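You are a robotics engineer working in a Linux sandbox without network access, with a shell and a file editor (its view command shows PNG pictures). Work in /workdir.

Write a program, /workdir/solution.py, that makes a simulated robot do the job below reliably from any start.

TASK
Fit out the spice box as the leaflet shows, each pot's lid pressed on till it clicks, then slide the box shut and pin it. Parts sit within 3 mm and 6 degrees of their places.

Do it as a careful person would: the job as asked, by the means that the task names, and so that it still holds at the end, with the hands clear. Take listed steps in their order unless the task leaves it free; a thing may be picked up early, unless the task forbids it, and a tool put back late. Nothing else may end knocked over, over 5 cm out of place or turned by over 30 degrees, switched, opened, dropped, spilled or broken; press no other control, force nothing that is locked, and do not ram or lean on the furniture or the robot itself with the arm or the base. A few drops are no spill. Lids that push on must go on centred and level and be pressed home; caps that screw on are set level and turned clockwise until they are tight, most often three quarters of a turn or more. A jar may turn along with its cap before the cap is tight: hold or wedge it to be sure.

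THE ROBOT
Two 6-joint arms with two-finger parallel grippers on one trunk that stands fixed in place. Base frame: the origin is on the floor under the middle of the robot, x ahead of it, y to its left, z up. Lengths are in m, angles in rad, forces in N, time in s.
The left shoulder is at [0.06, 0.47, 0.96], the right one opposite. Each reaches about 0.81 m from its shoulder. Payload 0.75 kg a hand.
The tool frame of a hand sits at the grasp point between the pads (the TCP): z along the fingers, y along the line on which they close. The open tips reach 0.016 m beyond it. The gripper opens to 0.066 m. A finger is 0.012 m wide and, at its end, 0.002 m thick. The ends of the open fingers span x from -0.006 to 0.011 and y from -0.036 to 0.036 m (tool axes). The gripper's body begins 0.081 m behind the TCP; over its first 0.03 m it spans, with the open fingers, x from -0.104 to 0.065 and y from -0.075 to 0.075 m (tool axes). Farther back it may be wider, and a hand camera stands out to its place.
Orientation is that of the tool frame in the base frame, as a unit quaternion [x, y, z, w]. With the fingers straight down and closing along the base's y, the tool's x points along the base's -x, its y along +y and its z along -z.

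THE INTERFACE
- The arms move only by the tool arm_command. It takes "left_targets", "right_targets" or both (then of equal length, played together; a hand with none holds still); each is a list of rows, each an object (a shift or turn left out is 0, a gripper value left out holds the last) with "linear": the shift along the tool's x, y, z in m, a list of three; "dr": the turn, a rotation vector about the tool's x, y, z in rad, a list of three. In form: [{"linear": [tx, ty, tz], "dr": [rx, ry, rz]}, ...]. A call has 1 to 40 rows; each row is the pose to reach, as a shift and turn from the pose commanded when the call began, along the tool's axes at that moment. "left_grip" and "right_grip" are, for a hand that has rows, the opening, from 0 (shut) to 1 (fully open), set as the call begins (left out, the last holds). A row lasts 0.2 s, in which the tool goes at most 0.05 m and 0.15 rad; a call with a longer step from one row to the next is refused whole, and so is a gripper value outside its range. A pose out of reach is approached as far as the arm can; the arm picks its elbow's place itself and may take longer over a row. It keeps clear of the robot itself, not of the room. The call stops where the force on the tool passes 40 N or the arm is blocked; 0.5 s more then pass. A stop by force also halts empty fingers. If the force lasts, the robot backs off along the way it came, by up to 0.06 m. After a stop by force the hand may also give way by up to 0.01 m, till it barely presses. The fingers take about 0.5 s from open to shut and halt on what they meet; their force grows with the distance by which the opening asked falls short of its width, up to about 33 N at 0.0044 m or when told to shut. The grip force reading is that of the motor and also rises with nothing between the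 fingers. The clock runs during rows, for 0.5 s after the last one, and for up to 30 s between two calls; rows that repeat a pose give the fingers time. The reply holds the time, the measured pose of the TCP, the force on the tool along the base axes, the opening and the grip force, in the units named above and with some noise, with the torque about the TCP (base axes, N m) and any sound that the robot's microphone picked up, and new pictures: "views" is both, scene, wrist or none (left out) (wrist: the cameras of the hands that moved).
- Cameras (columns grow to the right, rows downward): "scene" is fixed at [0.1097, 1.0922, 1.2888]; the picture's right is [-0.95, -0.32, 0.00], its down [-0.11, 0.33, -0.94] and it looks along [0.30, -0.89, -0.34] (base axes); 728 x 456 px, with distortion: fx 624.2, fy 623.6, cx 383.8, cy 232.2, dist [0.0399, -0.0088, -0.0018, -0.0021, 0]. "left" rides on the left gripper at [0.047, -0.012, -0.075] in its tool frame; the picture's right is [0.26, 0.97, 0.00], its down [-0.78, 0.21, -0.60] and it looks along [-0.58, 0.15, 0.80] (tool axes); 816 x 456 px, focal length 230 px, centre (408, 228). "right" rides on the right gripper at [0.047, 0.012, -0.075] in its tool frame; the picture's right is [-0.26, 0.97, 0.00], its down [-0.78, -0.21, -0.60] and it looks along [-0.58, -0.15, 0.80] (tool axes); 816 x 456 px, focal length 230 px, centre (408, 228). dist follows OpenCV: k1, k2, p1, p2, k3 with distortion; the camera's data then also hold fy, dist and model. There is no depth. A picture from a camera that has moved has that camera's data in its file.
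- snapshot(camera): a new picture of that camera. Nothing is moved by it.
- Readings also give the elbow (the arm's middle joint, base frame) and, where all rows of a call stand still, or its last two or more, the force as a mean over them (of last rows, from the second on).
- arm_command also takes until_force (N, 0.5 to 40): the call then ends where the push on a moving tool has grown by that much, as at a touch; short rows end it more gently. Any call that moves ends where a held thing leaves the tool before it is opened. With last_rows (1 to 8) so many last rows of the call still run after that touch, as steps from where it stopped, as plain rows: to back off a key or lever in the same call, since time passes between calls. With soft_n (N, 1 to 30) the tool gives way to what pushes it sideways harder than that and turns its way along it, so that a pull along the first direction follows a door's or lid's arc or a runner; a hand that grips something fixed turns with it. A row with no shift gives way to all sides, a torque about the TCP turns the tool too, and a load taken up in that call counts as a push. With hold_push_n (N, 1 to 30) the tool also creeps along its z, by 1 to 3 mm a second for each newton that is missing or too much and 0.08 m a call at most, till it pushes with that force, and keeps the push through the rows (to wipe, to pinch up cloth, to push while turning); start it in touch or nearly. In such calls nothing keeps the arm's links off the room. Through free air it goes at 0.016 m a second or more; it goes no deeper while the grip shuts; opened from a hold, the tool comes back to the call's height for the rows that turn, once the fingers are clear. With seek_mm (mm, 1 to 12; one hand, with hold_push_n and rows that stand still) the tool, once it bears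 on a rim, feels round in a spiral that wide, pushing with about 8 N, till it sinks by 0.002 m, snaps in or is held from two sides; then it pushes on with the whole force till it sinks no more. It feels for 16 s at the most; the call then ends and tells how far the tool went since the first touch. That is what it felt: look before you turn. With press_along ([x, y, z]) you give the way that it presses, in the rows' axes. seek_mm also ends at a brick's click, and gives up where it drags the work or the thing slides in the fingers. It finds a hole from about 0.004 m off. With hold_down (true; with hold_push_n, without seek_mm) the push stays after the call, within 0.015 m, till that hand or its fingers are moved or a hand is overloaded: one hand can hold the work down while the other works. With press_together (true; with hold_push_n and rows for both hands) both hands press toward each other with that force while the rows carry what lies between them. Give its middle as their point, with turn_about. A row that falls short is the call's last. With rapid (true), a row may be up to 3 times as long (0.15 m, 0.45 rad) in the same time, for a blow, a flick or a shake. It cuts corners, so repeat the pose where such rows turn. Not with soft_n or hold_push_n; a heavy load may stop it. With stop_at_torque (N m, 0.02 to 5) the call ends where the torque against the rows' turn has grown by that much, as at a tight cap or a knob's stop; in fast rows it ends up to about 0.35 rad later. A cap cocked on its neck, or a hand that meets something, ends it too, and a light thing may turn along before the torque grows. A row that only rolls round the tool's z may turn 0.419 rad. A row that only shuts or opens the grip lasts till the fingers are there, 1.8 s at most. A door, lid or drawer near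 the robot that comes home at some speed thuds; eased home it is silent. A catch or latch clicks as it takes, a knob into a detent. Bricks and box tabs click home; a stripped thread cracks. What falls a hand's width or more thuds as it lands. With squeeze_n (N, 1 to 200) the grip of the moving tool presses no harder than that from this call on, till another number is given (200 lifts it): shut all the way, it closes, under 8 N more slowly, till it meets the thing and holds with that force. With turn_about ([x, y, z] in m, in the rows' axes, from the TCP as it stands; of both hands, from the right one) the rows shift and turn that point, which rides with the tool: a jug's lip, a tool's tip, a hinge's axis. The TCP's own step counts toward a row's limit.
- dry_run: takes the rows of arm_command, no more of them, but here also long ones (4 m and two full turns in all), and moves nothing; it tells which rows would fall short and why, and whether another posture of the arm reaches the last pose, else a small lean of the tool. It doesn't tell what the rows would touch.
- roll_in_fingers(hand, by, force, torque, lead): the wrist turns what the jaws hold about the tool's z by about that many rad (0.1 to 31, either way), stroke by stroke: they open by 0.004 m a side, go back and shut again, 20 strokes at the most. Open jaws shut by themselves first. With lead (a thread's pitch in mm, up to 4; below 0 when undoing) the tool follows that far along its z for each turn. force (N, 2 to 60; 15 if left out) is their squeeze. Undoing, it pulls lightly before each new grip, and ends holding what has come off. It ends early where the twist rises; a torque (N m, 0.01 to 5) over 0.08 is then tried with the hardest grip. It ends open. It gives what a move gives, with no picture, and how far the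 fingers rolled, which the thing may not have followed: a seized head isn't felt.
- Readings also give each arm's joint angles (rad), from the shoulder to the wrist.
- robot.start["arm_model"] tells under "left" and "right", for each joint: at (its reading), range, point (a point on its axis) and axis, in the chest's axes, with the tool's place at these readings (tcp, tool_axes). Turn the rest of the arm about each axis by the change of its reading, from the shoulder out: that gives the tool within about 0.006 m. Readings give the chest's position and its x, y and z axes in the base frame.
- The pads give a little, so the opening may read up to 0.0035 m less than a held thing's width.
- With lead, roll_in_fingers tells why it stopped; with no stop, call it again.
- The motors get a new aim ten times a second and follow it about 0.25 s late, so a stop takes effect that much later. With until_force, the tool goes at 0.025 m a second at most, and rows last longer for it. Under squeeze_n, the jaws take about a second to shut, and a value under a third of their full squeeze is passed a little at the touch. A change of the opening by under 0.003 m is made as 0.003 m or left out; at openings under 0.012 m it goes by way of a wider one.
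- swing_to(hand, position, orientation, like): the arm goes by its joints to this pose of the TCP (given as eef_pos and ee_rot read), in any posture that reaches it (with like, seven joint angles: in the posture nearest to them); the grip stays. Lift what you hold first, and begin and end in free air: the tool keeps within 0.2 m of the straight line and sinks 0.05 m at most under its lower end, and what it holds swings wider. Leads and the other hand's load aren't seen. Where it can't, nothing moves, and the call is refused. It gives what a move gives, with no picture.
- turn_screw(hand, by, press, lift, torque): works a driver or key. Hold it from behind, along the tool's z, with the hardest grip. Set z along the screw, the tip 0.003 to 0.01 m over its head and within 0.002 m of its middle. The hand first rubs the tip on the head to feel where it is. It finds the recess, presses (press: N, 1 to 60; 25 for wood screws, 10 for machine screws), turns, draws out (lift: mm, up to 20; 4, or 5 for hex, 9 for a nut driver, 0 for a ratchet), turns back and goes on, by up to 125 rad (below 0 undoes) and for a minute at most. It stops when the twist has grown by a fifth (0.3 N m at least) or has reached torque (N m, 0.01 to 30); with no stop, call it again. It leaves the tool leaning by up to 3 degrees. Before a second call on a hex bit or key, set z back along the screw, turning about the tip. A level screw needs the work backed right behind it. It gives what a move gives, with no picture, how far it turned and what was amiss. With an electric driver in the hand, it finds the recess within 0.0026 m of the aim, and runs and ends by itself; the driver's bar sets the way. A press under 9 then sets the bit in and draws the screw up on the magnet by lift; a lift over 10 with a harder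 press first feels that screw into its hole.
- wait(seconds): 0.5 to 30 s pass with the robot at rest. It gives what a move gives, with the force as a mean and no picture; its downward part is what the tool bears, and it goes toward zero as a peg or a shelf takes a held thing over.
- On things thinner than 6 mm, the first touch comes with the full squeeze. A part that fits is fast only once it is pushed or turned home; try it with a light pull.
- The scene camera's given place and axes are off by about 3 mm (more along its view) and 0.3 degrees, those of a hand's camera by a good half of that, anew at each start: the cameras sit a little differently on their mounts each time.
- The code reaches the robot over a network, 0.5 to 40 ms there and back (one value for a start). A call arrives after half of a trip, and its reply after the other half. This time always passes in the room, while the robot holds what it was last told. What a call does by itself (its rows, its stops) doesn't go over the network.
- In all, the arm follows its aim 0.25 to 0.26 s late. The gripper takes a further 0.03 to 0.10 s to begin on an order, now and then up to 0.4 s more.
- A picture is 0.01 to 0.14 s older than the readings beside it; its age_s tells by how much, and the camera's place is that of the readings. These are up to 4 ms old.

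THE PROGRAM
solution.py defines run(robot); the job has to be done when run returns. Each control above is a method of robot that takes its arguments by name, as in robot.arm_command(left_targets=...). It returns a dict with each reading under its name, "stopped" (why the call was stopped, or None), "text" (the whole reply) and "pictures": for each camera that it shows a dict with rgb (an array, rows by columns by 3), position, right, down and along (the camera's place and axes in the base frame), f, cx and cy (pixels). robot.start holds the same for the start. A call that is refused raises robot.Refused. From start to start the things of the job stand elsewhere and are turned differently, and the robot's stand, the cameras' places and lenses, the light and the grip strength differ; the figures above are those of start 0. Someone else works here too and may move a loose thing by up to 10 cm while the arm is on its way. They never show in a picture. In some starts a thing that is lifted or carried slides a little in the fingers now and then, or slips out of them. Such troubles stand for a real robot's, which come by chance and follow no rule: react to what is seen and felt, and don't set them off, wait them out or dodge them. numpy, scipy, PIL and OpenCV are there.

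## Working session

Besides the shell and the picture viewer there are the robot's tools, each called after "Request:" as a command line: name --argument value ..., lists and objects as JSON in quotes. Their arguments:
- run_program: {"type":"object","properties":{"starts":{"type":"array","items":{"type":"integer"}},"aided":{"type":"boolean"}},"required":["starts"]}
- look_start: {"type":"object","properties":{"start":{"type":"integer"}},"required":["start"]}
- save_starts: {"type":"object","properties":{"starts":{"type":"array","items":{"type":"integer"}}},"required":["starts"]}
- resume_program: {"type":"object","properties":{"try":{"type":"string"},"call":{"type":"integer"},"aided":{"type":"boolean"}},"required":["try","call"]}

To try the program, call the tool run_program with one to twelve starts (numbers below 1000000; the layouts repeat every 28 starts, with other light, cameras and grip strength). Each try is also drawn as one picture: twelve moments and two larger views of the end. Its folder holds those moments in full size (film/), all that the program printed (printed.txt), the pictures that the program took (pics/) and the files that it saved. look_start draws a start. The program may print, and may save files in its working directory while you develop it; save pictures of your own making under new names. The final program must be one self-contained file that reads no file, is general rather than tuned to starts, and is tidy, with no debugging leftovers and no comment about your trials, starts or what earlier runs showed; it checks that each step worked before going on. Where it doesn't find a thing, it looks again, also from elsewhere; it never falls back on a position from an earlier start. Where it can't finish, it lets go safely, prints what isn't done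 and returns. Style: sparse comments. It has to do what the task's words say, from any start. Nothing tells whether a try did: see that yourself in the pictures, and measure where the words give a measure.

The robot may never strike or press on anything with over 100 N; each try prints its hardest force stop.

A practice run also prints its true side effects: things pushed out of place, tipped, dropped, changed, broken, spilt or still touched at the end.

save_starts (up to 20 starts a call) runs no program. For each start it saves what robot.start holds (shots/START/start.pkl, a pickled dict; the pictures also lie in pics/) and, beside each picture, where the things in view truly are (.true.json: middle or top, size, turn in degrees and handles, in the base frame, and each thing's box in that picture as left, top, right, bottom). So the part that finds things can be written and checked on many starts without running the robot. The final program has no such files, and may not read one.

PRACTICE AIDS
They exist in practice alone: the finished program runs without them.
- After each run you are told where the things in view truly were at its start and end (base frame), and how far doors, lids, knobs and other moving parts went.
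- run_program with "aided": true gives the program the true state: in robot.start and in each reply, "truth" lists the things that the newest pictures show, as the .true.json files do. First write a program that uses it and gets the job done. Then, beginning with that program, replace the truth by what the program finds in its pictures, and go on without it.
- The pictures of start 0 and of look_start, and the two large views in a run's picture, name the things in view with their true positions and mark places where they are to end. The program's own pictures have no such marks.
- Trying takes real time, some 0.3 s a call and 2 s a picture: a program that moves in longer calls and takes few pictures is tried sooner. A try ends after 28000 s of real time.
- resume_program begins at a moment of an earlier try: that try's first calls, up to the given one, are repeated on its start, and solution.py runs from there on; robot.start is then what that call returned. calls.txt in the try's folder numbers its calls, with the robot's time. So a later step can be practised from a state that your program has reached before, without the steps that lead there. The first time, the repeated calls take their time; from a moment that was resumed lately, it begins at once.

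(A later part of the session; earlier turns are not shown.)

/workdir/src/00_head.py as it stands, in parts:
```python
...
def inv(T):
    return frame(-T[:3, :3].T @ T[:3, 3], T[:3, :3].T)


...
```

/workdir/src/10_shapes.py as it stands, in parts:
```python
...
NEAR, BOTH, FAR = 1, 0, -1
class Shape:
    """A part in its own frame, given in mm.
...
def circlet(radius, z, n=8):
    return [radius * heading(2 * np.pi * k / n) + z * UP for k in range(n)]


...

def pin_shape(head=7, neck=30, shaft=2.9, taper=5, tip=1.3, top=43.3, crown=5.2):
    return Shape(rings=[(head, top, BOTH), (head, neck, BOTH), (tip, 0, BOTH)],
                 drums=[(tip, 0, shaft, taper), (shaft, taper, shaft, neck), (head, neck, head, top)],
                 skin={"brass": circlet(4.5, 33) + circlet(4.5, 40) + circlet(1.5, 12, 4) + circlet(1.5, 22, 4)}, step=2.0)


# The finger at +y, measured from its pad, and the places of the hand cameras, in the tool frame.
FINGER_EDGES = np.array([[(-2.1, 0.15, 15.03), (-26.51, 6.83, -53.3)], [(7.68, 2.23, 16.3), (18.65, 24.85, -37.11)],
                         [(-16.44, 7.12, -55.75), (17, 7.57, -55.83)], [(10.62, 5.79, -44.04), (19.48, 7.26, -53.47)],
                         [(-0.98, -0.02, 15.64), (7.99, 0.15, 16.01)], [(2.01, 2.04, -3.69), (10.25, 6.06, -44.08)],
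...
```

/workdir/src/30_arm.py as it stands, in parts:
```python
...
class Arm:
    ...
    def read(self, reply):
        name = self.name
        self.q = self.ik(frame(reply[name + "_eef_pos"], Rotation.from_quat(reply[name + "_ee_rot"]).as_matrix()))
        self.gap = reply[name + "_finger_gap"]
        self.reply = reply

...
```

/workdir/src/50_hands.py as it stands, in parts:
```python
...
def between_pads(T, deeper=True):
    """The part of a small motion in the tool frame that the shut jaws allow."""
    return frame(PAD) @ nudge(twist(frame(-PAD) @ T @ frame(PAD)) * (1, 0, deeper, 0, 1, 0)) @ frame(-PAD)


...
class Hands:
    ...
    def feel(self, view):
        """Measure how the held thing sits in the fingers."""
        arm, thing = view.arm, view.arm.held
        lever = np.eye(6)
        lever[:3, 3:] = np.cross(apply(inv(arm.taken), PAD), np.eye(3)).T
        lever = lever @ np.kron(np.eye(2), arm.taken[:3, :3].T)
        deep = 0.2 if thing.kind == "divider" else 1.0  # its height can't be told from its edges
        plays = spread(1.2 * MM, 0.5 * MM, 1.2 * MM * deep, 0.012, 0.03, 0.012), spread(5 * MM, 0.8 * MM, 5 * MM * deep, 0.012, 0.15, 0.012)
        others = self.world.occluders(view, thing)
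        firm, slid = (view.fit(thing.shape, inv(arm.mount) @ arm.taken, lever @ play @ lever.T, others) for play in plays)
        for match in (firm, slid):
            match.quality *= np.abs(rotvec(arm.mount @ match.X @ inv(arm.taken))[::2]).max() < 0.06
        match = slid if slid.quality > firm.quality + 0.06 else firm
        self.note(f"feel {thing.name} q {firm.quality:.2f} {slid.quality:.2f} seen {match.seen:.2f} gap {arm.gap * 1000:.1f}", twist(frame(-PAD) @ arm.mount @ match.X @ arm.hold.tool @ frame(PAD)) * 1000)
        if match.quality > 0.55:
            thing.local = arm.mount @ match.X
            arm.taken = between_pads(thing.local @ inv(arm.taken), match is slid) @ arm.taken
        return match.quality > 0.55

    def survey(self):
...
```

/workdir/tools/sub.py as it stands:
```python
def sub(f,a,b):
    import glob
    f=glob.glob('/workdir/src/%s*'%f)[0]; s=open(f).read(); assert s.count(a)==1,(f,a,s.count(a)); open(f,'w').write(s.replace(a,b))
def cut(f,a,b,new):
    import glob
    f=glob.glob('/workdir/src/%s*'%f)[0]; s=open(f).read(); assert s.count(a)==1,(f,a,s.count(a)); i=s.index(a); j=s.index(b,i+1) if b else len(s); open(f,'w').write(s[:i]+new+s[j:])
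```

```bash
cd /workdir && cat src/60_job.py; cat tools/dev.py tools/build.py whole.py tools/sub.py tools/off.py tools/show.py
```

```text
# ---------------------------------------------------------------- the job

FLOOR, GROOVE, LID_ON_POT = 0.0063, 0.057, 0.026
SHUT = upright(0.0025, 0, GROOVE)
PINNED = upright(0.0665, 0, 0.0445)
OUTSIDE = shifted(SHUT, (0.15, 0, 0.0025))
NOSE = (-0.071, 0, 0)

# Grips to fit each kind of thing with.
FIT = {
    "divider": [Grip((-x * np.cos(flip), 0, 29), flip, lean, 4, 20, 12, x * 0.02) for x in (16, 24) for flip in FLIPS for lean in LEANS[:4]],
    "pot": [Grip((0, y, 28.5), 0, lean, 4, 16, 8, tight=-1, turns=TURNS) for y in (-23, 23) for lean in LEANS[:2]],
    "pot lid": CARRY["pot lid"][:2],
    "sliding lid": [Grip((64, 0, 10 + 4 * lean), side * np.pi / 2, lean, 14, 30, 24, 2.0 * (side > 0)) for side in (-1, 1) for lean in LEANS[:2]],
    "pin": [pin_grip(0, -0.6, roll) for roll in (0, -0.1, 0.1)]}


def cell(colour, z, out=0.032):
    x, y = COLOUR_CELLS[colour]
    return upright(-0.0025 + out * x, out * y, z)


class Job(Mover):
    def __init__(self, robot):
        super().__init__(robot)
        self.box, self.waiting = self.things["box"], []

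    def get_ready(self):
        world, rack = self.world, self.things["rack"]
        self.survey()
        for thing in (rack, self.box):
            self.find(thing)
        rack.shape = rack_shape(False)
        for name, x in (("lower divider", -0.02), ("upper divider", 0.02)):
            T = rack.pose @ upright(x, 0, 0, np.pi / 2)
            world.lay(self.things[name], (*T[:2, 3], yaw_of(T)), 0.002, 0.01)
            self.things[name].trust = 3

    def station(self, poses):
        """How hard it is for the right hand to work on the box at these poses."""
        arm = self.right
        far = np.linalg.norm(poses[:, :2, 3] - arm.shoulder[:2], axis=1)
        cost, near = 20 * far, far < 0.55
        ends = poses[near, None] @ [SHUT, OUTSIDE]
        slide = np.min([arm.strain(ends @ grip.tool).max(1) + grip.cost for grip in FIT["sliding lid"]], 0)
        pin = arm.strain(poses[near, None] @ PINNED @ TURNS[::2] @ FIT["pin"][0].tool).min(1)
        overhang = self.world.on_table(ends[:, 1:, :3, 3]) < 0.03
        cost[near] = np.minimum(cost[near], 15 * np.maximum(far[near] - 0.46, 0) + slide + 0.5 * pin + overhang)
        return cost + 4 * np.maximum(-0.3 - poses[:, 1, 3], 0)

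    def stow(self, thing, reserved):
        return self.relocate(thing, self.station, reserved=reserved) if thing is self.box else super().stow(thing, reserved)

    def arrange(self):
        """Know where everything is, and have the box where the right hand can work on it."""
        for thing in self.world.things:
            if not thing.known:
                self.find(thing)
        loaded = len(self.family(self.box)) > 1
        for _ in range(8):
            if loaded and self.station(self.box.pose[None])[0] < 4 or not self.relocate(self.box, self.station, gain=0.7):
                return

    def fetch(self, thing, seats):
        """Get a thing into the right hand with a grip that suits one of the seats in the box."""
        arm, grips = self.right, FIT[thing.kind]
        if arm.held:
            if not self.box.known:
                self.find(self.box)
            if self.best_seat(seats) is not None:
                return
            self.put_back(arm)
        for _ in range(10):
            self.arrange()
            way, _ = self.plan(thing, self.ways(thing, grips, [arm]), self.box.pose @ seats)
            self.note("fetch", thing.name, way and (round(way.cost, 2), round(way.grip.cost, 2)))
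            if thing in self.loose() and (way is None or way.cost > 2) and self.bring(thing):
                continue
            if way is None:
                break
            if self.take(thing, way):
                return self.lift(arm)
        raise Trouble(f"the {thing.name} could not be taken")

    def bring(self, thing):
        grips = FIT[thing.kind]
        hand = apply(grips[0].tool, hand_points(grips[0].opening))
        low = hand[apply(thing.rests[0], hand)[:, 2] < 0.075] if thing.turns else hand[:0]
        return self.relocate(thing, lambda poses: self.ease(poses, grips, [self.right]), low, gain=0.5)

    def best_seat(self, seats):
        arm = self.right
        _, k = self.plan(arm.held, [Way(0, arm, arm.hold, None)], self.box.pose @ seats)
        return None if k is None else seats[k]

    def hover(self, seats, height):
        """Carry the held thing to above the best of the seats, with the box in sight; returns that seat."""
        arm, box = self.right, self.box
        for _ in range(4):
            planned, seat = box.pose, self.best_seat(seats)
            if seat is None:
                break
            self.travel(arm, self.hand_for(arm, planned @ seat, height))
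            if box not in self.look(arm, [box]).seen:
                self.find(box)
            elif within(planned, box.pose, 0.008, 0.1):
                return seat
        raise Trouble(f"the {arm.held.name} could not be brought over the box")

    def watch(self, seat):
        """Look while the held thing may be touching the box; returns how far it is from its seat."""
        self.world.loosen(self.box, 0.6 * MM, 0.005)
        view = self.look(self.right, [self.box])
        self.note("rel", self.offset(seat) * 1000, self.box in view.seen, self.box.place * 1000)
        return self.offset(seat)

    def offset(self, seat):
        return twist(inv(self.box.pose @ seat) @ self.right.held.pose)

    def insert(self, seats, heights, play, guided=0):
        """Lower the held thing into the box in stages (mm), looking between them; returns the seat.

        It is lined up to within `play` until it is in touch with its guides; below `guided` it may stay stuck.
        """
        arm, box = self.right, self.box
        for _ in range(3):
            seat = self.hover(seats, heights[0] * MM)
            for k, height in enumerate(heights[1:]):
                for _ in range(3):
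                    sank = self.steer(arm, above(box.pose @ seat, height * MM), side=0.7 * play * MM, height=2.5 * MM)
                    off = self.watch(seat) / MM
                    if not sank or off[2] < guided or np.abs(off[:2]).max() < play and np.abs(off[3:5]).max() < 25:
                        break
                if not sank and off[2] > guided:
                    self.note("stuck")
                    break
                if not sank or height == heights[-1]:
                    return seat
            for height in heights[k::-1]:
                self.steer(arm, above(box.pose @ seat, height * MM), height=3 * MM)
        raise Trouble(f"the {arm.held.name} does not go in")

    def press(self, seat, forces, until_heard=False):
        """Push the held thing down on to its seat, harder and harder; returns how high it stays."""
        arm, heard = self.right, self.right.heard
        goal = self.hand_for(arm, self.box.pose @ seat)
        for force in forces:
            arm.push(goal, -force * UP)
            self.note("push", force, arm.error(goal) * 1000)
            if until_heard and arm.heard > heard:
                break
        arm.push(goal, 0 * UP)
        return self.watch(seat)[2]

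    def leave(self, seat):
        """Let go of the held thing in the box, where it settles at the height of its seat."""
        thing = self.right.held
        self.let_go(self.right, self.box)
        thing.local = frame((*thing.local[:2, 3], seat[2, 3]), seat[:3, :3])

    def confirm(self, thing, seat, play):
        """Check that a part sits in its seat."""
        if thing not in self.look(self.right, [self.box, thing]).seen:
            self.find(thing)
        self.note("confirm", thing.name, thing.holder and (thing.local[:3, 3] - seat[:3, 3]) * 1000)
        if thing.holder is not self.box or np.linalg.norm((thing.local - seat)[:2, 3]) > play:
            raise Trouble(f"the {thing.name} is not in its place")

    def tamp(self, divider, seat):
        """Push a divider that hangs in its guides home with the fingertips."""
        arm = self.right
        tips = [seat @ Grip((0, 0, 41), yaw, 0, 0, 0, 0).tool for yaw in (np.pi / 2, -np.pi / 2)]
        tips = min(tips, key=lambda T: arm.strain(self.box.pose @ T))
        self.travel(arm, above(self.box.pose @ tips, 0.055), 0.02)
        self.look(arm, [self.box])
        goal = self.box.pose @ tips
        arm.move(goal, step=0.005)
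        arm.push(goal, -10 * UP)
        high = -arm.error(goal)[2]
        self.note("tamp", high * 1000)
        arm.move(above(goal, HOVER))
        if high > 4 * MM:
            raise Trouble(f"the {divider.name} does not go down")

    def fit_divider(self, name, yaw):
        divider, seats = self.things[name], upright(-0.0025, 0, FLOOR, yaw) @ TURNS[::12]
        home = False
        if divider.holder is not self.box:
            self.fetch(divider, seats)
            seat = self.insert(seats, (80, 67, 55, 46, 36, 24, 10), 0.8, 47)
            self.right.origin = None
            home = self.offset(seat)[2] < 15 * MM and self.press(seat, (2, 5)) < 3.5 * MM
            self.leave(seat)
        if not home:
            self.tamp(divider, seats[0])
        self.confirm(divider, seats[0], 3 * MM)

    def set_pot(self, colour):
        pot, seats = self.things[f"{colour} pot"], cell(colour, FLOOR, 0.0335) @ TURNS
        self.fetch(pot, seats)
        seat = self.insert(seats, (80, 45, 10), 2.0)
        self.right.move(self.hand_for(self.right, self.box.pose @ seat, -0.001), step=0.005)
        self.leave(seat)
        self.confirm(pot, seat, 8 * MM)

    def press_lid(self, colour):
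        arm, box, pot, lid = self.right, self.box, self.things[f"{colour} pot"], self.things[f"{colour} pot lid"]
        if lid.holder is box:
            return self.confirm(lid, cell(colour, FLOOR + LID_ON_POT), 8 * MM)
        seats = upright(*pot.local[:2, 3], FLOOR + LID_ON_POT) @ TURNS
        self.fetch(lid, seats)
        heard = arm.heard
        seat = self.insert(seats, (55, 30, 10, 3), 1.2)
        if self.press(seat, (8, 14, 20, 26), True) > 1.5 * MM and arm.heard == heard:
            raise Trouble(f"the {lid.name} did not click")
        arm.origin = None
        seat = frame(cell(colour, FLOOR + LID_ON_POT)[:3, 3], seat[:3, :3])
        for _ in range(3):
            if np.hypot(*self.offset(seat)[:2]) > 0.9 * MM:
                self.steer(arm, box.pose @ above(seat, self.offset(seat)[2]), side=0.5 * MM)
                self.watch(seat)
        self.leave(seat)
        pot.local = upright(*lid.local[:2, 3], FLOOR)
        self.confirm(lid, seat, 2.5 * MM)

    def advance(self, x, z=0.0):
        """Move the held sliding lid along the grooves until it is x short of shut; False if the box gives way instead."""
        self.steer(self.right, self.box.pose @ shifted(SHUT, (x, 0, z)), NOSE, side=1.0 * MM, height=1.0 * MM)
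        return self.watch(SHUT)[0] < x + 3.5 * MM

    def thread(self):
        """Get the held sliding lid's nose into the grooves."""
        for z in np.array([2.5, 1.5, 3.5, 0.5, 4.5]) * MM:
            self.hover(OUTSIDE[None], 0.0)
            if all(self.advance(x, z - sink * MM) for x, sink in ((0.147, 0), (0.143, 0), (0.135, 1), (0.12, 2))):
                return
            self.advance(0.15, z)
        raise Trouble("the sliding lid does not go into its grooves")

    def slide_shut(self):
        arm, cover = self.right, self.things["sliding lid"]
        if cover.holder is self.box:
            way, _ = self.plan(cover, self.ways(cover, FIT[cover.kind], [arm], self.family(self.box)), self.box.pose @ SHUT[None])
            if way is None or not self.take(cover, way):
                raise Trouble("the sliding lid could not be taken again")
        else:
            self.fetch(cover, OUTSIDE[None])
            self.thread()
        arm.origin = None
        for x in (0.09, 0.05, 0.015, 0.0, -0.002):
            if x < self.offset(SHUT)[0] + 1 * MM and not self.advance(x):
                break
        self.leave(SHUT)
        self.confirm(cover, SHUT, 2.5 * MM)

    def pin_it(self):
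        arm, pin = self.right, self.things["pin"]
        if pin.holder is not self.box:
            self.fetch(pin, PINNED @ TURNS)
            seat = self.insert(PINNED @ TURNS, (50, 36, 33, 25, 15, 3), 0.8)
            if self.press(seat, (4, 8, 14)) > 4 * MM:
                raise Trouble("the pin does not go down")
            self.leave(seat)
        self.confirm(pin, PINNED, 3 * MM)

    def recover(self):
        """Get the hands clear after a mishap, and empty but for a divider, which is safest where it is."""
        for arm in self.arms:
            if arm.held and arm.origin is None:
                self.let_go(arm, self.box)
            if arm.emptied:
                arm.held.lose()
                arm.held = None
            if arm.held and arm.held.kind != "divider":
                self.put_back(arm)
            elif arm.pose[2, 3] < TABLE + 0.13:
                arm.move(above(arm.pose, HOVER))

    def persist(self, step, *arguments):
        """Try a step until it works; returns the last trouble if it does not."""
        for _ in range(6):
            try:
                self.recover()
                return step(*arguments)
            except Trouble as trouble:
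                last = trouble
                self.note("TROUBLE", trouble)
        return last

    def withdraw(self):
        for arm in self.arms:
            if arm.held:
                self.put_back(arm)
            self.park(arm)

    def steps(self):
        steps = [("find the parts", self.get_ready),
                 ("fit the lower divider", self.fit_divider, "lower divider", 0),
                 ("fit the upper divider", self.fit_divider, "upper divider", np.pi / 2)]
        steps += [(f"set in the {colour} pot", self.set_pot, colour) for colour in COLOUR_CELLS]
        steps += [(f"press on the {colour} lid", self.press_lid, colour) for colour in COLOUR_CELLS]
        return steps + [("slide the box shut", self.slide_shut), ("pin it", self.pin_it)]


def run(robot):
    job = Job(robot)
    steps = job.steps()
    for k, (_, *step) in enumerate(steps):
        trouble = job.persist(*step)
        if trouble:
            print(f"Gave up: {trouble}. Not done: {', '.join(name for name, *_ in steps[k:])}.")
            break
    job.persist(job.withdraw)
import pickle, traceback, time
np.set_printoptions(suppress=True,linewidth=170,precision=1)
class Tap:
    def __init__(s,robot): s.r=robot; s.start=robot.start; s.Refused=robot.Refused; s.log=[]; s.tag=''; s.n=0
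    def __getattr__(s,k):
        def f(**kw):
            rep=getattr(s.r,k)(**kw); s.n+=1; s.log.append((s.tag,{a:b for a,b in rep.items() if a!='pictures'},{'call':k}))
            odd=[l for l in rep['text'].split('\n') if not l.startswith(('clock','left','right','chest')) and l.strip()]
            if odd or rep['stopped']: NOTE('   >>',rep['stopped'],odd)
            return rep
        return f
    def dump(s): pickle.dump((s.start,s.log,VIEWS),open('log.pkl','wb'))
VIEWS=[]; TAP=[]
def NOTE(*w):
    with open('notes.txt','a') as f: print('[%d v%d]'%(TAP[0].n,len(VIEWS)-1),*w,file=f)
Hands.note=World.note=lambda s,*w:NOTE(*w)
_look=Hands.look
def look(s,arm,*a,**k):
    VIEWS.append(None); v=_look(s,arm,*a,**k); b=inv(v.camera)
    VIEWS[-1]=dict(png=cv2.imencode('.png',v.rgb)[1],hand=arm.name,q=v.q,offset=arm.offset,mount=arm.mount,gap=arm.gap,tone=arm.table_tone,X={t.name:b@t.pose for t in s.world.things if t.known},held=arm.held and arm.held.name,seen=[t.name for t in v.seen],n=TAP[0].n,truth=arm.reply.get('truth'))
    return v
Hands.look=look
def tapped(fn):
    def run(robot):
        r=Tap(robot); TAP[:]=[r]; t0=time.time()
        try: fn(r)
        except Exception: NOTE(traceback.format_exc()); print(traceback.format_exc()[-400:])
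        finally: NOTE('real %.0f s'%(time.time()-t0)); r.dump()
    return run

RESUME=None
def CHECK(H,name):
    ref=lambda o:('@',o.name) if isinstance(o,(Thing,Arm)) else ('G',dict(o.__dict__)) if isinstance(o,Grip) else None if isinstance(o,tuple) else o
    pack=lambda o,skip:{k:ref(v) for k,v in o.__dict__.items() if k not in skip}
    S=dict(start={k:v for k,v in H.robot.start.items() if k in('arm_model','chest position') or k.startswith(('left','right'))},n=TAP[0].n,
      things={t.name:pack(t,('shape','rests','least','turns','sides')) for t in H.world.things},arms={a.name:pack(a,('robot',))|{'reply':{k:v for k,v in a.reply.items() if k not in('pictures','arm_model')}} for a in H.arms},
      world=pack(H.world,('arms','things')),job=pack(H,('robot','left','right','arms','world','things')))
    pickle.dump(S,open('ck_%s.pkl'%name,'wb')); NOTE('CHECK',name)
def BEGIN(robot,cls):
    if RESUME is None: return cls(robot)
    import base64
    S=pickle.loads(base64.b64decode(RESUME)); robot.start=S['start']; robot.n=S['n']; H=cls(robot); N={**H.things,'left':H.left,'right':H.right}
    def val(v):
        if isinstance(v,tuple) and len(v)==2 and isinstance(v[0],str):
            if v[0]=='@': return N[v[1]]
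            if v[0]=='G': g=Grip.__new__(Grip); g.__dict__.update(v[1]); return g
        return v
    for o,d in [(N[k],d) for k,d in {**S['things'],**S['arms']}.items()]+[(H.world,S['world']),(H,S['job'])]:
        for k,v in d.items(): setattr(o,k,val(v))
    if H.at: H.things['rack'].shape=rack_shape(False)
    return H
import sys,glob,base64,pickle
s=''.join(open(f).read().rstrip('\n')+'\n\n\n' for f in sorted(glob.glob('/workdir/src/*.py'))).rstrip('\n')+'\n'
for f in sys.argv[1:]:
    if f.endswith('.pkl'):
        f=glob.glob(f)[0]; b=open(f,'rb').read(); s+='\nRESUME=%r\n'%base64.b64encode(b); print('resume',f.split('/')[-2],'call',pickle.loads(b)['n'])
    else: s+='\n\n'+open(f).read()
open('/workdir/solution.py','w').write(s); compile(s,'solution.py','exec'); print(len(s.split('\n')),'lines')
@tapped
def run(robot):
    job=BEGIN(robot,Job); steps=job.steps(); first=getattr(job,'at',0)
    for k,(name,*step) in list(enumerate(steps))[first:]:
        job.at=k; NOTE('=====',name); CHECK(job,'%02d'%k)
        trouble=job.persist(*step)
        if trouble:
            print('GAVE UP',name,trouble); break
    job.persist(job.withdraw)
    print('troubles:',[l.split('TROUBLE')[1].strip() for l in open('notes.txt') if 'TROUBLE' in l])
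def sub(f,a,b):
    import glob
    f=glob.glob('/workdir/src/%s*'%f)[0]; s=open(f).read(); assert s.count(a)==1,(f,a,s.count(a)); open(f,'w').write(s.replace(a,b))
def cut(f,a,b,new):
    import glob
    f=glob.glob('/workdir/src/%s*'%f)[0]; s=open(f).read(); assert s.count(a)==1,(f,a,s.count(a)); i=s.index(a); j=s.index(b,i+1) if b else len(s); open(f,'w').write(s[:i]+new+s[j:])
exec(open('/workdir/tools/lib.py').read()); exec(open('/workdir/tools/dev.py').read())
import base64
NOTE=print; Hands.note=lambda s,*w:print(*w)
def restore(f):
    global RESUME
    RESUME=base64.b64encode(open(glob.glob('/workdir/runs/'+f)[0],'rb').read()); return BEGIN(Fake(None),Job)
exec(open('/workdir/tools/lib.py').read())
def devviews(run):
    st,L,VS=rlog(run); th={t.name:t for t in make_things()}; out=[]
    for d in VS:
        if d is None: out.append(None); continue
        a=Arm(Fake(st),d['hand']); a.q,a.offset,a.mount,a.gap,a.table_tone=d['q'],d['offset'],d['mount'],d['gap'],d['tone']
        v=View(a,cv2.imdecode(d['png'],1)); v.d=d; out.append(v)
    return st,L,out,th
if __name__=='__main__':
    st,L,V,th=devviews(sys.argv[1]); ims=[]; plain='-p' in sys.argv; full='-f' in sys.argv
    for k in [int(a) for a in sys.argv[2:] if a[0]!='-' or a[1].isdigit()]:
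        v=V[k]; it=[] if plain else [(th[n].shape,X) for n,X in v.d['X'].items()]
        im=draw(v,it,1,.7,mask=False) if full else draw(v,it,2,.7,crop=((408,150),820,600),mask=False)
        cv2.putText(im,'v%d'%k,(5,20),0,.7,(255,255,255),2); ims.append(im)
    save('a',grid(ims,2))
```

```bash
cd /workdir && cat tools/lib.py tools/common.py tools/sim.py
```

```text
import sys,glob,time
sys.path.insert(0,'/workdir/tools')
for f in sorted(glob.glob('/workdir/src/*.py')): exec(compile(open(f).read(),f,'exec'))
from common import *
np.set_printoptions(suppress=True,linewidth=170,precision=2)
class Fake:
    def __init__(s,st): s.start=st
def draw(view,items,s=2,gam=.8,crop=None,mask=True):
    """items: (shape,X[,others])"""
    im=cv2.resize(((view.rgb/255.)**gam*255).astype('u1'),None,fx=s,fy=s,interpolation=cv2.INTER_CUBIC)
    if mask:
        m=cv2.resize(view.free,None,fx=s,fy=s,interpolation=cv2.INTER_NEAREST); cv2.drawContours(im,cv2.findContours(m,cv2.RETR_LIST,cv2.CHAIN_APPROX_NONE)[0],-1,(255,0,255),1)
    for it in items:
        sh,X=it[:2]; P,T,_=sh.edges(inv(X)[:3,3]); ok=view.visible(X,P,[(sh,X)]+[o[:2] for o in items if o is not it])
        for q in project(apply(X,P[ok])): cv2.circle(im,tuple(np.round(((q+.5)*s-.5)*16).astype(int)),12,(0,255,255),-1,cv2.LINE_AA,4)
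    if crop is not None:
        c,w,h=crop; x=int(np.clip(c[0]*s-w/2,0,im.shape[1]-w)); y=int(np.clip(c[1]*s-h/2,0,im.shape[0]-h)); im=im[y:y+h,x:x+w]
    return im
def cov(*s): return np.diag(np.array(s,float)**2)
def shapefit(views,maker,par,free,iters=8):
    """views: [view,X]"""
    par=dict(par); m=len(free)
    for it in range(iters):
        sh=maker(**par); H=np.eye(m+6*len(views)); H[m:,m:]*=1e3; g=np.zeros(len(H)); rs=[]
        alt=[maker(**{**par,k:par[k]+1e-4}) for k in free]
        for j,(v,X,*oth) in enumerate(views):
            eye=inv(X)[:3,3]; P,T,_=sh.edges(eye); ok=v.visible(X,P,[(sh,X)]+oth); C=apply(X,P[ok])
            n,J3=image_motion(X[:3,:3],C,T[ok]@X[:3,:3].T); off,w=v.peaks(project(C),n,3)
            e=w*np.exp(-.5*(off/(1.5 if it<iters/2 else .7))**2); k=e.argmax(1); r=np.arange(len(k)); ww=e[r,k]; o=off[r,k]
            J=np.zeros((len(k),len(H))); J[:,m+6*j:m+6*j+6]=np.c_[J3,np.cross(P[ok],J3)]
            for i,a in enumerate(alt):
                P2,_,_=a.edges(eye)
                if len(P2)==len(P): J[:,i]=((P2-P)[ok]*J3).sum(1)/1e-4
            H+=J.T@(ww[:,None]*J); g+=J.T@(ww*o); rs.append(ww.mean())
        d=np.linalg.solve(H,g)
        for i,k in enumerate(free): par[k]+=d[i]
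        for j,v in enumerate(views): v[1]=v[1]@nudge(d[m+6*j:m+6*j+6])
    print({k:round(float(v),2) for k,v in par.items()},np.round(rs,2))
    return par
def truth_of(T):
    out={}
    for t in T:
        n=t['name']
        n={'spice box':'box','locking pin':'pin'}.get(n,n).replace('spice pot','pot')
        if 'rack' in n: n='rack'
        if 'sliding' in n: n='sliding lid'
        out[n]=t
    return out
def drawworld(w,v,s=1,**k):
    b=inv(v.camera); return draw(v,[(t.shape,b@t.pose) for t in w.things if t.known],s,**k)
def survey_data(run):
    st,L=rlog(run); A={h:Arm(Fake(st),h) for h in('left','right')}; T=list(st['truth'])
    S=[(list(r['pictures'])[0],r) for tag,r,c in L if tag=='survey']
    for h,r in S: T+=r['truth']
    for h,a in A.items(): calibrate_camera(a,[(st['pictures'][h]['rgb'],.0661)])
    return st,A,S,truth_of(T[::-1]),T
def truth_world(A,tr,T,i):
    w=World(list(A.values()),make_things()); th={t.name:t for t in w.things}
    for t in w.things:
        if t.name in tr and t.name!='rack':
            c=tr[t.name]; w.lay(t,(*c['centre'][:2],(c['yaw']+(-90 if t.name=='pin' else 0))*DEG),.003 if t.name=='pin' else .0005,.008)
    xs=sorted({tuple(t['centre'][:2]) for t in T if 'divider' in t['name']})
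    w.lay(th['rack'],(*np.mean(xs,0),0),.0005,.002)
    th['lower divider'].put_in(th['rack'],upright(-.02,0,.006,np.pi/2)); th['upper divider'].put_in(th['rack'],upright(.02,0,.006,np.pi/2))
    return w,th
RUNS=sorted(d.split('/')[-1] for d in glob.glob('/workdir/runs/00[78]_*'))
import pickle, json, numpy as np, cv2
def load(i):
    s=pickle.load(open(f'/workdir/shots/{i}/start.pkl','rb'))
    th={}
    for c in ['scene','left','right']:
        seen={}
        for t in json.load(open(f'/workdir/shots/{i}/pics/000_{c}.true.json'))['things']:
            n=t['name']
            if n=='slotted divider': n+=' %.3f %.3f'%tuple(t['centre'][:2])
            th[n]=t
    return s,th
def save(name,im,scale=1):
    if scale!=1: im=cv2.resize(im,None,fx=scale,fy=scale,interpolation=cv2.INTER_CUBIC)
    cv2.imwrite('/workdir/v/'+name+'.png',im[...,::-1])
def rlog(d):
    import glob
    d=sorted(glob.glob('/workdir/runs/%s*'%d))[0]
    return pickle.load(open(d+'/log.pkl','rb'))
def grid(ims,n):
    h=max(i.shape[0] for i in ims); w=max(i.shape[1] for i in ims)
    ims=[cv2.copyMakeBorder(np.ascontiguousarray(i),0,h-i.shape[0],0,w-i.shape[1],0) for i in ims]
    while len(ims)%n: ims.append(np.zeros_like(ims[0]))
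    return np.vstack([np.hstack(ims[j:j+n]) for j in range(0,len(ims),n)])
def scat(x,y,title='',c=None,xl=None,yl=None,W=280,H=240,line=False):
    x=np.array(x,float); y=np.array(y,float); I=np.full((H,W,3),255,'u1')
    xl=xl or (x.min()-1e-6,x.max()+1e-6); yl=yl or (y.min()-1e-6,y.max()+1e-6)
    X=lambda v:int(25+(v-xl[0])/(xl[1]-xl[0])*(W-35)); Y=lambda v:int(H-18-(v-yl[0])/(yl[1]-yl[0])*(H-35))
    for lim,hor in((xl,0),(yl,1)):
        s=10**np.floor(np.log10((lim[1]-lim[0])/3)); s*=5 if (lim[1]-lim[0])/s>15 else 2 if (lim[1]-lim[0])/s>7 else 1
        for v in np.arange(np.ceil(lim[0]/s),lim[1]/s+1e-9)*s:
            g=(120,)*3 if abs(v)<1e-12 else (220,)*3
            if hor: cv2.line(I,(25,Y(v)),(W,Y(v)),g); cv2.putText(I,'%g'%v,(0,Y(v)+3),0,.33,(0,0,0))
            else: cv2.line(I,(X(v),12),(X(v),H-15),g); cv2.putText(I,'%g'%v,(X(v)-8,H-4),0,.33,(0,0,0))
    pal=[(200,0,0),(0,0,220),(0,150,0),(230,140,0),(150,0,180),(0,170,170),(90,90,90),(255,80,160)]
    for k,(a,b) in enumerate(zip(x,y)):
        cv2.circle(I,(X(a),Y(b)),2,pal[0 if c is None else int(c[k])%8],-1)
        if line and k and (c is None or c[k]==c[k-1]): cv2.line(I,(X(x[k-1]),Y(y[k-1])),(X(a),Y(b)),pal[0 if c is None else int(c[k])%8])
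    cv2.putText(I,title,(30,10),0,.4,(0,0,0)); return I
"""kinematic dry run of the planner: python3 tools/sim.py [-v] [-m] layouts"""
exec(open('/workdir/tools/lib.py').read())
from multiprocessing import Pool
import traceback
cv2.setNumThreads(1)
STANDS={14:(.729,-.18,0),19:(.768,.057,1),20:(.759,-.15,3),3:(.774,-.108,-2),1:(.807,-.18,1),2:(.778,-.13,-6),5:(.756,-.23,5),6:(.818,-.142,1),7:(.774,-.083,1),10:(.765,-.161,-3),11:(.824,-.12,0),12:(.827,-.075,1),22:(.768,-.067,4),24:(.755,-.086,-5)}
VERB='-v' in sys.argv; MOVE='-m' in sys.argv
class V: pass
def one(seed):
    i=seed%28; st,th=load(i); rng=np.random.default_rng(seed); log=[]; pics=[]; cnt=dict(calls=0,looks=0,takes=0,moved=0)
    tr=truth_of([t for t in th.values()]); 
    class R: start=st; Refused=KeyError
    def send(s,aims,gap=None,**o):
        q=aims[-1].copy()
        for _ in range(5): q=aims[-1]+s.sag(q)
        s.q=q; s.sent=aims[-1]; cnt['calls']+=1
        if gap is not None: s.gap=gap or J.width-.0012
    def follow(s,path,gap=None): send(s,[path[-1]-s.sag(path[-1])],gap)
    def push(s,T,f,rows=4): s.heard+=1; follow(s,[s.ik(T)])
    Arm.send=send; Arm.follow=follow; Arm.trim=lambda *a,**k:None; Arm.push=push
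    class S(Job):
        def note(s,*w):
            if w[0] in('relocate','TROUBLE','fetch','MOVED'): log.append(' '.join(str(x) for x in w))
        def look(s,arm,seek=(),gap=None):
            v=V(); v.felt=True; cnt['looks']+=1
            if MOVE and len(seek)==1 and seek[0].place is not None and seek[0].kind in CARRY and rng.random()<.04 and not arm.held:
                t=seek[0]
                for _ in range(50):
                    a=rng.uniform(0,7); p=t.place+np.r_[rng.uniform(.04,.1)*heading(a)[:2],rng.uniform(-.5,.5)*bool(t.turns)]; P=footprint(t.points(t.lying(p)))
                    if s.world.on_table(P)>.01 and all(distance_from(o.points(),P)>.015 for o in s.world.things if o.place is not None and o is not t) and s.world.clearance(P+TABLE*UP,s.world.things)>.01:
                        t.place=p; s.note('MOVED',t.name,p*1000); cnt['moved']+=1; break
            v.seen=[t for t in s.world.things if t.known]; return v
        def travel(s,arm,goal,gap=None):
            try: return super().travel(arm,goal,gap)
            except Trouble:
                log.append('  NOWAY %s from %s z %.3f to %s z %.3f up %s held %s'%(arm.name,arm.q,arm.pose[2,3],arm.ik(goal),goal[2,3],arm.ik(above(goal,.1)),arm.held and arm.held.name)); raise
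        def take(s,t,way):
            s.width=way.grip.width; cnt['takes']+=1; snap(t,way); return super().take(t,way)
        def survey(s):
            w=s.world; xs=sorted(tuple(t['centre'][:2]) for n,t in th.items() if 'divider' in n); c=np.mean(xs,0)
            for t in w.things:
                if t.name in tr and t.name!='rack':
                    k=tr[t.name]; w.lay(t,(*k['centre'][:2],(k['yaw']+(-90 if t.name=='pin' else 0))*DEG),.001,.01)
            w.lay(s.things['rack'],(*c,0),.001,.01); w.corner=c-(.255,.28)
            x,y,a=STANDS.get(i,(c[0]+.215,c[1]+.2,0)); w.stand=upright(x,y,TABLE,a*DEG)@frame((-.0965,0,0))
    def snap(t=None,way=None):
        I=np.full((250,420,3),255,'u1'); f=lambda P:np.int32(np.c_[(0.45-P[:,1])*380,(0.9-P[:,0])*380]); w=J.world
        for o in w.things:
            if o.known: cv2.polylines(I,[cv2.convexHull(f(o.points()))],True,{'red':(255,0,0),'green':(0,160,0),'blue':(0,0,255),'yellow':(200,200,0)}.get(o.name.split()[0],(0,0,0)),1+(o.kind=='pot'))
            if o.known and o.name in('box','sliding lid'): cv2.polylines(I,[f(apply(o.pose,[(0,0,0),(.07,0,0)]))],False,(255,0,255))
        cv2.polylines(I,[f(apply(w.stand,[(0,-.21,0),(0,.21,0)])),f(np.array([(.9,w.corner[1]),w.corner,(w.corner[0],.45)]))],False,(120,120,120))
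        if way:
            Q=apply(t.pose@way.turn@way.grip.tool,hand_points(way.grip.opening)); cv2.polylines(I,[cv2.convexHull(f(Q[Q[:,2]<TABLE+.075]))],True,(255,140,0)); cv2.putText(I,'%s %s'%(t.name,way.arm.name),(5,15),0,.45,(0,0,0))
        pics.append(I)
    J=S(R); t0=time.time(); res='ok'
    try:
        for name,*step in J.steps():
            log.append('== '+name); tr_=J.persist(*step)
            if tr_: res='FAIL %s: %s'%(name,tr_); break
        J.withdraw()
    except Exception: res='EXC '+traceback.format_exc()
    snap()
    if VERB: save('a',grid(pics[:20],4)); print('\n'.join(log))
    open('/workdir/v/sim%d.txt'%seed,'w').write('\n'.join(log))
    return '%d %s %.0fs %s box moves %d troubles %d box %s'%(seed,res,time.time()-t0,cnt,sum(l.startswith('relocate box') and 'None' not in l for l in log),sum('TROUBLE' in l for l in log),np.round(J.box.pose[:2,3]*1000).tolist()+[round(yaw_of(J.box.pose)/DEG)])
if __name__=='__main__':
    a=[int(x) for x in sys.argv[1:] if x[0]!='-'] or range(28)
    for o in (map(one,a) if len(a)==1 else Pool(2).imap(one,a)): print(o,flush=True)
```

```bash
cd /workdir && sed -n '/pin it/,$p' runs/017_start84/notes.txt | cut -c1-200; echo ------; sed -n '/pin it/,$p' runs/017_start96/notes.txt | cut -c1-200
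```

```text
[698 v183] ===== pin it
[698 v183] CHECK 12
[699 v183] fetch pin None
[699 v183] relocate pin present inf ('right', np.float64(2.18), 0.95, array([  468. ,  -554. , -1570.8]), 'total 1.93')
[701 v184] take pin True [ 0.  -0.1  0.1 -1.   0.   0. ]
[704 v185]   track pin q 0.63 seen 1.00 like 0.58 False
[704 v185] take pin True [ 0.  -0.1  0.2 -1.2  0.   0. ]
[709 v185] err [ 0.6 -1.1 -0.4 -2.8  1.3 -3.7]
[710 v185] gap 12.3 [ 0.5 -0.9 -0.1  0.5  3.9 -8.8]
[712 v186] feel pin q 0.61 0.63 seen 0.58 gap 12.3 [-0.6 -0.3 -0.3 -3.   0.4 -3.6]
[715 v187] feel pin q 0.59 0.59 seen 0.60 gap 12.3 [-0.1 -0.3 -0.5 -0.4  5.3 -0.9]
[719 v187] fetch pin (np.float64(0.69), 0.6)
[721 v188]   track pin q 0.69 seen 1.00 like 0.71 False
[721 v188] take pin True [ 0.   0.5  0.   9.6 -0.  -0. ]
[724 v189]   track pin q 0.67 seen 1.00 like 0.72 False
[724 v189] take pin True [ 0.   0.7  0.3  6.4 -0.  -0. ]
[725 v189] err [ 0.1  0.4  0.7  7.2  3.8 -5.4]
[726 v189] gap 12.5 [-0.6 -0.1  1.4  4.1  6.2 -3.2]
[728 v190] feel pin q 0.75 0.76 seen 0.71 gap 12.5 [ -0.3   0.    1.  -11.3  29.3  16.7]
[731 v191] feel pin q 0.76 0.77 seen 0.71 gap 12.5 [-0.1  0.1  0.7 -9.6 23.  14.2]
[735 v192] feel pin q 0.80 0.80 seen 0.71 gap 12.5 [-0.1  0.1  0.6 -9.2 25.5 13.6]
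[735 v192] rel [-0.6  0.5 34.8 -2.7 -0.6 -7.6] True [ 462.4 -349.9 1641.9]
[737 v193] feel pin q 0.75 0.73 seen 0.71 gap 12.5 [ -0.1   0.2   0.3 -10.1  35.6  14.7]
[737 v193] rel [-1.2 -0.2 32.3  3.   8.2 -3.6] True [ 462.2 -350.  1643. ]
[742 v194] feel pin q 0.78 0.79 seen 0.54 gap 12.5 [ 0.   0.1  0.2 -6.2  0.7  9.2]
[742 v194] rel [  1.2  -0.   24.1  -9.4 -48.8   3.9] True [ 462.1 -350.  1642.2]
[745 v195] feel pin q 0.70 0.74 seen 0.42 gap 12.5 [ 0.   0.1  0.8 -3.1 -5.8  4.5]
[745 v195] rel [  0.8   0.2  13.7  -4.4 -13.6  -4. ] True [ 462.  -350.2 1642.8]
[747 v196] feel pin q 0.63 0.95 seen 0.10 gap 12.5 [  0.7  -0.    1.8  -0.5 106.6   0.6]
[747 v196] rel [ -5.3  -0.3  -1.2  -1.4 111.3  -0.6] True [ 462.1 -350.2 1642.7]
[748 v196] push 4 [  0.6  -0.2   1.5 -13.6 -12.5   5.4]
[749 v196] push 8 [  0.8  -0.1   1.7 -20.3  -8.   10.2]
[750 v196] push 14 [  2.6   0.1   3.7 -44.  -23.6  31.6]
[752 v197] feel pin q 0.46 0.81 seen 0.23 gap 12.3 [ -5.6  -0.2   4.3  -0.1 -27.9   0.2]
[752 v197] rel [  5.6   0.4   2.8   7.6 -22.8   2.2] True [ 462.8 -350.1 1637.5]
[755 v198] locate pin q 0.62 seen 0.57 like 0.43 [-4.  -0.2 -0.2 -1.1 -2.4  0. ]
[755 v198] confirm pin [-0.6 -1.5 -0.2]
[756 v198] real 925 s
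------
[624 v169] ===== pin it
[624 v169] CHECK 12
[625 v169] fetch pin None
[625 v169] relocate pin present inf ('right', np.float64(3.65), 1.74, array([  470.,  -466., -1309.]), 'total 1.58')
[627 v170] take pin True [ 0.   0.1 -0.  -0.4  0.   0. ]
[630 v171] take pin True [ 0.   0.3  0.   0.   0.  -0. ]
[631 v171] TROUBLE the fingers came down on something at the pin
[632 v171] fetch pin None
[632 v171] relocate pin present inf ('right', np.float64(3.64), 1.74, array([  470.,  -466., -1309.]), 'total 1.58')
[634 v172] take pin True [ 0.  -0.   0.  -0.4  0.   0. ]
[639 v173] take pin True [ 0.   0.1  0.  -0.8  0.   0. ]
[644 v173] err [-2.1  1.2 -2.4  4.3 15.3  2.3]
[645 v173] gap 12.5 [ 1.4 -0.2 -1.6  4.7 -1.9 -2.5]
[647 v174] feel pin q 0.71 0.72 seen 0.80 gap 12.5 [ 0.5 -0.1 -0.7  0.2  5.7 14.4]
[649 v175] feel pin q 0.70 0.71 seen 0.80 gap 12.5 [  1.9  -0.1   0.    0.1 -12.2   7.5]
[653 v175] fetch pin (np.float64(0.69), 0.6)
[655 v176]   track pin q 0.69 seen 1.00 like 0.78 False
[655 v176] take pin True [ 0.  -0.7 -0.7 14.5 -0.  -0. ]
[657 v177]   track pin q 0.69 seen 1.00 like 0.68 False
[657 v177] take pin True [ 0.  -1.2 -0.9 16.3  0.  -0. ]
[658 v177] err [ 0.6 -0.1  0.7  4.5 -3.6  2.2]
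[659 v177] gap 12.5 [-0.4  0.4  1.   3.7  3.5 -1.4]
[661 v178] feel pin q 0.77 0.78 seen 0.61 gap 12.5 [-0.5 -0.1 -3.2 -4.1 38.2  6. ]
[664 v179] feel pin q 0.67 0.67 seen 0.63 gap 12.5 [-0.6 -0.  -1.  -2.8  1.9  4.1]
[668 v180] feel pin q 0.72 0.70 seen 0.63 gap 12.5 [-0.8  0.1 -1.2 -0.9  9.9  1.3]
[668 v180] rel [ -0.2  -0.2  34.8 -11.6  -6.1  -3.3] True [ 449.8 -251.2 1848. ]
[671 v181] feel pin q 0.68 0.70 seen 0.63 gap 12.5 [-0.6  0.1 -1.6 -2.8 14.   4.1]
[671 v181] rel [-0.5  0.  32.6  5.2  3.1  1.1] True [ 449.8 -251.2 1848.4]
[673 v182] feel pin q 0.61 0.77 seen 0.63 gap 12.5 [-0.4  0.4 -3.7 -0.2 42.6  0.2]
[673 v182] rel [-1.   0.8 32.  -4.4 12.9  1. ] True [ 449.9 -251.3 1848.2]
[673 v182] stuck
[686 v183] feel pin q 0.70 0.70 seen 0.63 gap 12.5 [ 0.1  0.2 -0.4  1.3  6.1 -1.5]
[692 v184] feel pin q 0.76 0.77 seen 0.63 gap 12.5 [ 0.   0.1 -0.1 -0.1 -2.6  0.4]
[692 v184] rel [  0.2   0.1  33.9   4.2 -21.9  -5.5] True [ 450.  -251.2 1848.6]
[698 v185] feel pin q 0.77 0.77 seen 0.63 gap 12.5 [ 0.1  0.  -0.1  0.2 -3.2 -0.2]
[698 v185] rel [-0.6  0.8 32.4 -7.7  0.6  0.5] True [ 449.9 -251.3 1847.8]
[702 v186] feel pin q 0.81 0.80 seen 0.46 gap 12.5 [-0.2  0.1 -0.6  5.  12.1 -8. ]
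[702 v186] rel [ -1.8   0.1  23.6 -10.9   6.1  -1.4] True [ 450.2 -251.3 1846.2]
[706 v187] feel pin q 0.73 0.78 seen 0.33 gap 12.5 [-0.1 -0.  -0.6  0.9  3.8 -1.7]
[706 v187]   track box q 0.74 seen 0.52 like 0.47 False
[706 v187] rel [ -0.8   0.   13.    1.8 -19.3   9.7] True [ 450.8 -251.4 1841.3]
[711 v188] feel pin q 0.89 0.93 seen 0.14 gap 12.5 [ 1.1 -0.1  1.3 -0.6 25.3  0.7]
[711 v188]   track box q 0.61 seen 0.51 like 0.51 False
[711 v188] rel [-0.1  1.1 -0.9  1.  13.8 -0.3] True [ 450.8 -251.8 1839.4]
[712 v188] push 4 [  0.   -0.9   1.2  -5.7 -10.2   9. ]
[713 v188] push 8 [  0.1  -0.6   1.3 -14.1 -10.1  15.7]
[714 v188] push 14 [  0.8   0.3   0.9 -26.7 -23.6  29.3]
[716 v189] feel pin q 0.84 0.84 seen 0.29 gap 12.5 [ 1.4 -0.1  0.9 -1.2 24.   1.8]
[716 v189]   track box q 0.63 seen 0.52 like 0.50 False
[716 v189] rel [-0.4  2.4  1.1 11.2  1.5 -4.3] False [ 450.8 -251.8 1839.4]
[719 v190] locate pin q 0.67 seen 0.48 like 0.58 [ 4.9 -1.9 -0.1 -0.3  2.3 -0. ]
[719 v190] confirm pin [-0.7 -4.5 -0.1]
[719 v190] TROUBLE the pin is not in its place
[721 v191] locate pin q 0.52 seen 0.41 like 0.89 [-0.5 -0.2 -0.2  0.2  0.2 -0. ]
[723 v192] locate pin q 0.76 seen 0.46 like 0.46 [-4.4 -0.7 -0.1  0.  -1.2  0. ]
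[723 v192] confirm pin [-0.2 -0.1 -0.2]
[724 v192] real 922 s
```

```bash
cd /workdir && cat > /tmp/e.py <<'EOF'
exec(open('/workdir/tools/sub.py').read())
cut('10','def pin_shape(','\n\n# The finger at','''def pin_shape():
    return Shape(rings=[(7, 43, BOTH), (7, 30, BOTH), (1.7, 0, BOTH)], faint=[(5, 45, BOTH)],
                 drums=[(1.7, 0, 2.95, 3.8), (2.95, 3.8, 2.95, 30), (7, 30, 7, 43)],
                 skin={"brass": circlet(4.5, 33) + circlet(4.5, 40) + circlet(1.5, 12, 4) + circlet(1.5, 22, 4)}, step=2.0)
''')
sub('50','''        if match.quality > 0.55:
            thing.local = arm.mount @ match.X
            arm.taken = between_pads(thing.local @ inv(arm.taken), match is slid) @ arm.taken
        return match.quality > 0.55
''','''        clear = match.quality > 0.55 and match.seen > (0.5 if thing.kind == "pin" else 0.1)
        if clear:
            thing.local = arm.mount @ match.X
            arm.taken = between_pads(thing.local @ inv(arm.taken), match is slid) @ arm.taken
        return clear
''')
EOF
python3 /tmp/e.py; grep -h "^\[.*feel" runs/017_start84/notes.txt runs/017_start96/notes.txt | awk '{k=$4" "$5; if($5=="q")k=$4; for(i=1;i<=NF;i++) if($i=="seen") s=$(i+1); print k, s}' | sort | awk '{k=$1" "$2; if(NF==2)k=$1; v=$NF; if(!(k in mn)||v<mn[k])mn[k]=v; if(v>mx[k])mx[k]=v} END{for(k in mn)print k,mn[k],mx[k]}'; cat runs/017_start93/notes.txt | tail -40 | cut -c1-200; cat runs/017_start93/printed.txt
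```

```text
blue pot 0.43 0.83
red pot 0.29 0.76
green pot 0.43 0.77
box 0.30 0.30
upper divider 0.35 0.46
pin 0.10 0.80
lower divider 0.21 0.35
yellow pot 0.32 0.77
sliding lid 0.36 0.56
[148 v49] CHECK 03
[149 v49] fetch red pot None
[149 v49] relocate red pot present 12.80 ('right', np.float64(1.06), 0.45, array([ 434. , -148. , -523.6]), 'total 0.42')
[151 v50] take red pot True [-0.1  0.1  0.   0.   0.   0. ]
[156 v51]   track blue pot q 0.78 seen 0.24 like 0.00 False
[156 v51] take red pot True [-0.1  0.   0.   0.   0.   0. ]
[161 v51] err [-0.7 -1.4 -2.4 -1.1  4.1  0.3]
[162 v51] gap 48.4 [-1.4 -2.1 -3.2 -6.6  4.1  5.2]
[164 v52] feel red pot q 0.75 0.75 seen 0.77 gap 48.4 [ 0.5 -0.1  0.2 -1.5 -9.1  0.7]
[164 v52]   track blue pot q 0.64 seen 0.22 like 0.00 False
[166 v53] feel red pot q 0.71 0.71 seen 0.78 gap 48.4 [ 0.7 -0.1  0.1  2.3 -8.1 -1.2]
[166 v53]   track blue pot q 0.82 seen 0.40 like 0.00 False
[170 v53] fetch red pot (np.float64(0.0), 0.0)
[172 v54] take red pot True [0.3 1.1 0.  0.  0.  0. ]
[178 v55] take red pot True [0.3 1.1 0.  0.  0.  0. ]
[181 v55] err [-0.4 -0.4 -0.1 -0.8  0.2  6.1]
[182 v55] gap 2.9 [-0.4 -0.2 -0.2  0.5 -3.6  7.9]
[184 v56] feel red pot q 0.83 0.82 seen 0.52 gap 2.9 [ -0.3   0.8  -0.9   1.7 -19.5  -1. ]
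[186 v57] feel red pot q 0.76 0.76 seen 0.52 gap 2.9 [-0.5  0.7 -0.2  0.7 -9.5 -1.1]
[189 v58] feel red pot q 0.72 0.73 seen 0.52 gap 2.9 [ -0.2   0.8  -0.9   1.6 -12.3  -0.6]
[189 v58] rel [-0.6 -0.6 43.6  1.5 -3.8  1.8] True [ 432.6 -275.2 1572.6]
[195 v59] feel red pot q 0.67 0.69 seen 0.49 gap 2.9 [ -0.3   0.9  -0.4  15.1 -12.   -0.8]
[195 v59] rel [ -1.1  -1.1   7.4 -13.8  -0.4   5.1] True [ 432.5 -275.2 1572.3]
[199 v60] locate red pot q 0.69 seen 0.79 like 0.05 [ 0.2 -0.1  0.4 -8.1 -6.6 -0. ]
[199 v60] confirm red pot [-0.   2.8  0.4]
[199 v60] ===== set in the yellow pot
[199 v60] CHECK 04
[200 v60] fetch yellow pot None
[200 v60] TROUBLE the yellow pot could not be taken
[201 v60] fetch yellow pot None
[201 v60] TROUBLE the yellow pot could not be taken
[201 v60] fetch yellow pot None
[201 v60] TROUBLE the yellow pot could not be taken
[201 v60] fetch yellow pot None
[201 v60] TROUBLE the yellow pot could not be taken
[201 v60] fetch yellow pot None
[201 v60] TROUBLE the yellow pot could not be taken
[201 v60] fetch yellow pot None
[201 v60] TROUBLE the yellow pot could not be taken
[202 v60] real 249 s
GAVE UP set in the yellow pot the yellow pot could not be taken
troubles: ['the yellow pot could not be taken', 'the yellow pot could not be taken', 'the yellow pot could not be taken', 'the yellow pot could not be taken', 'the yellow pot could not be taken', 'the yellow pot could not be taken']
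```

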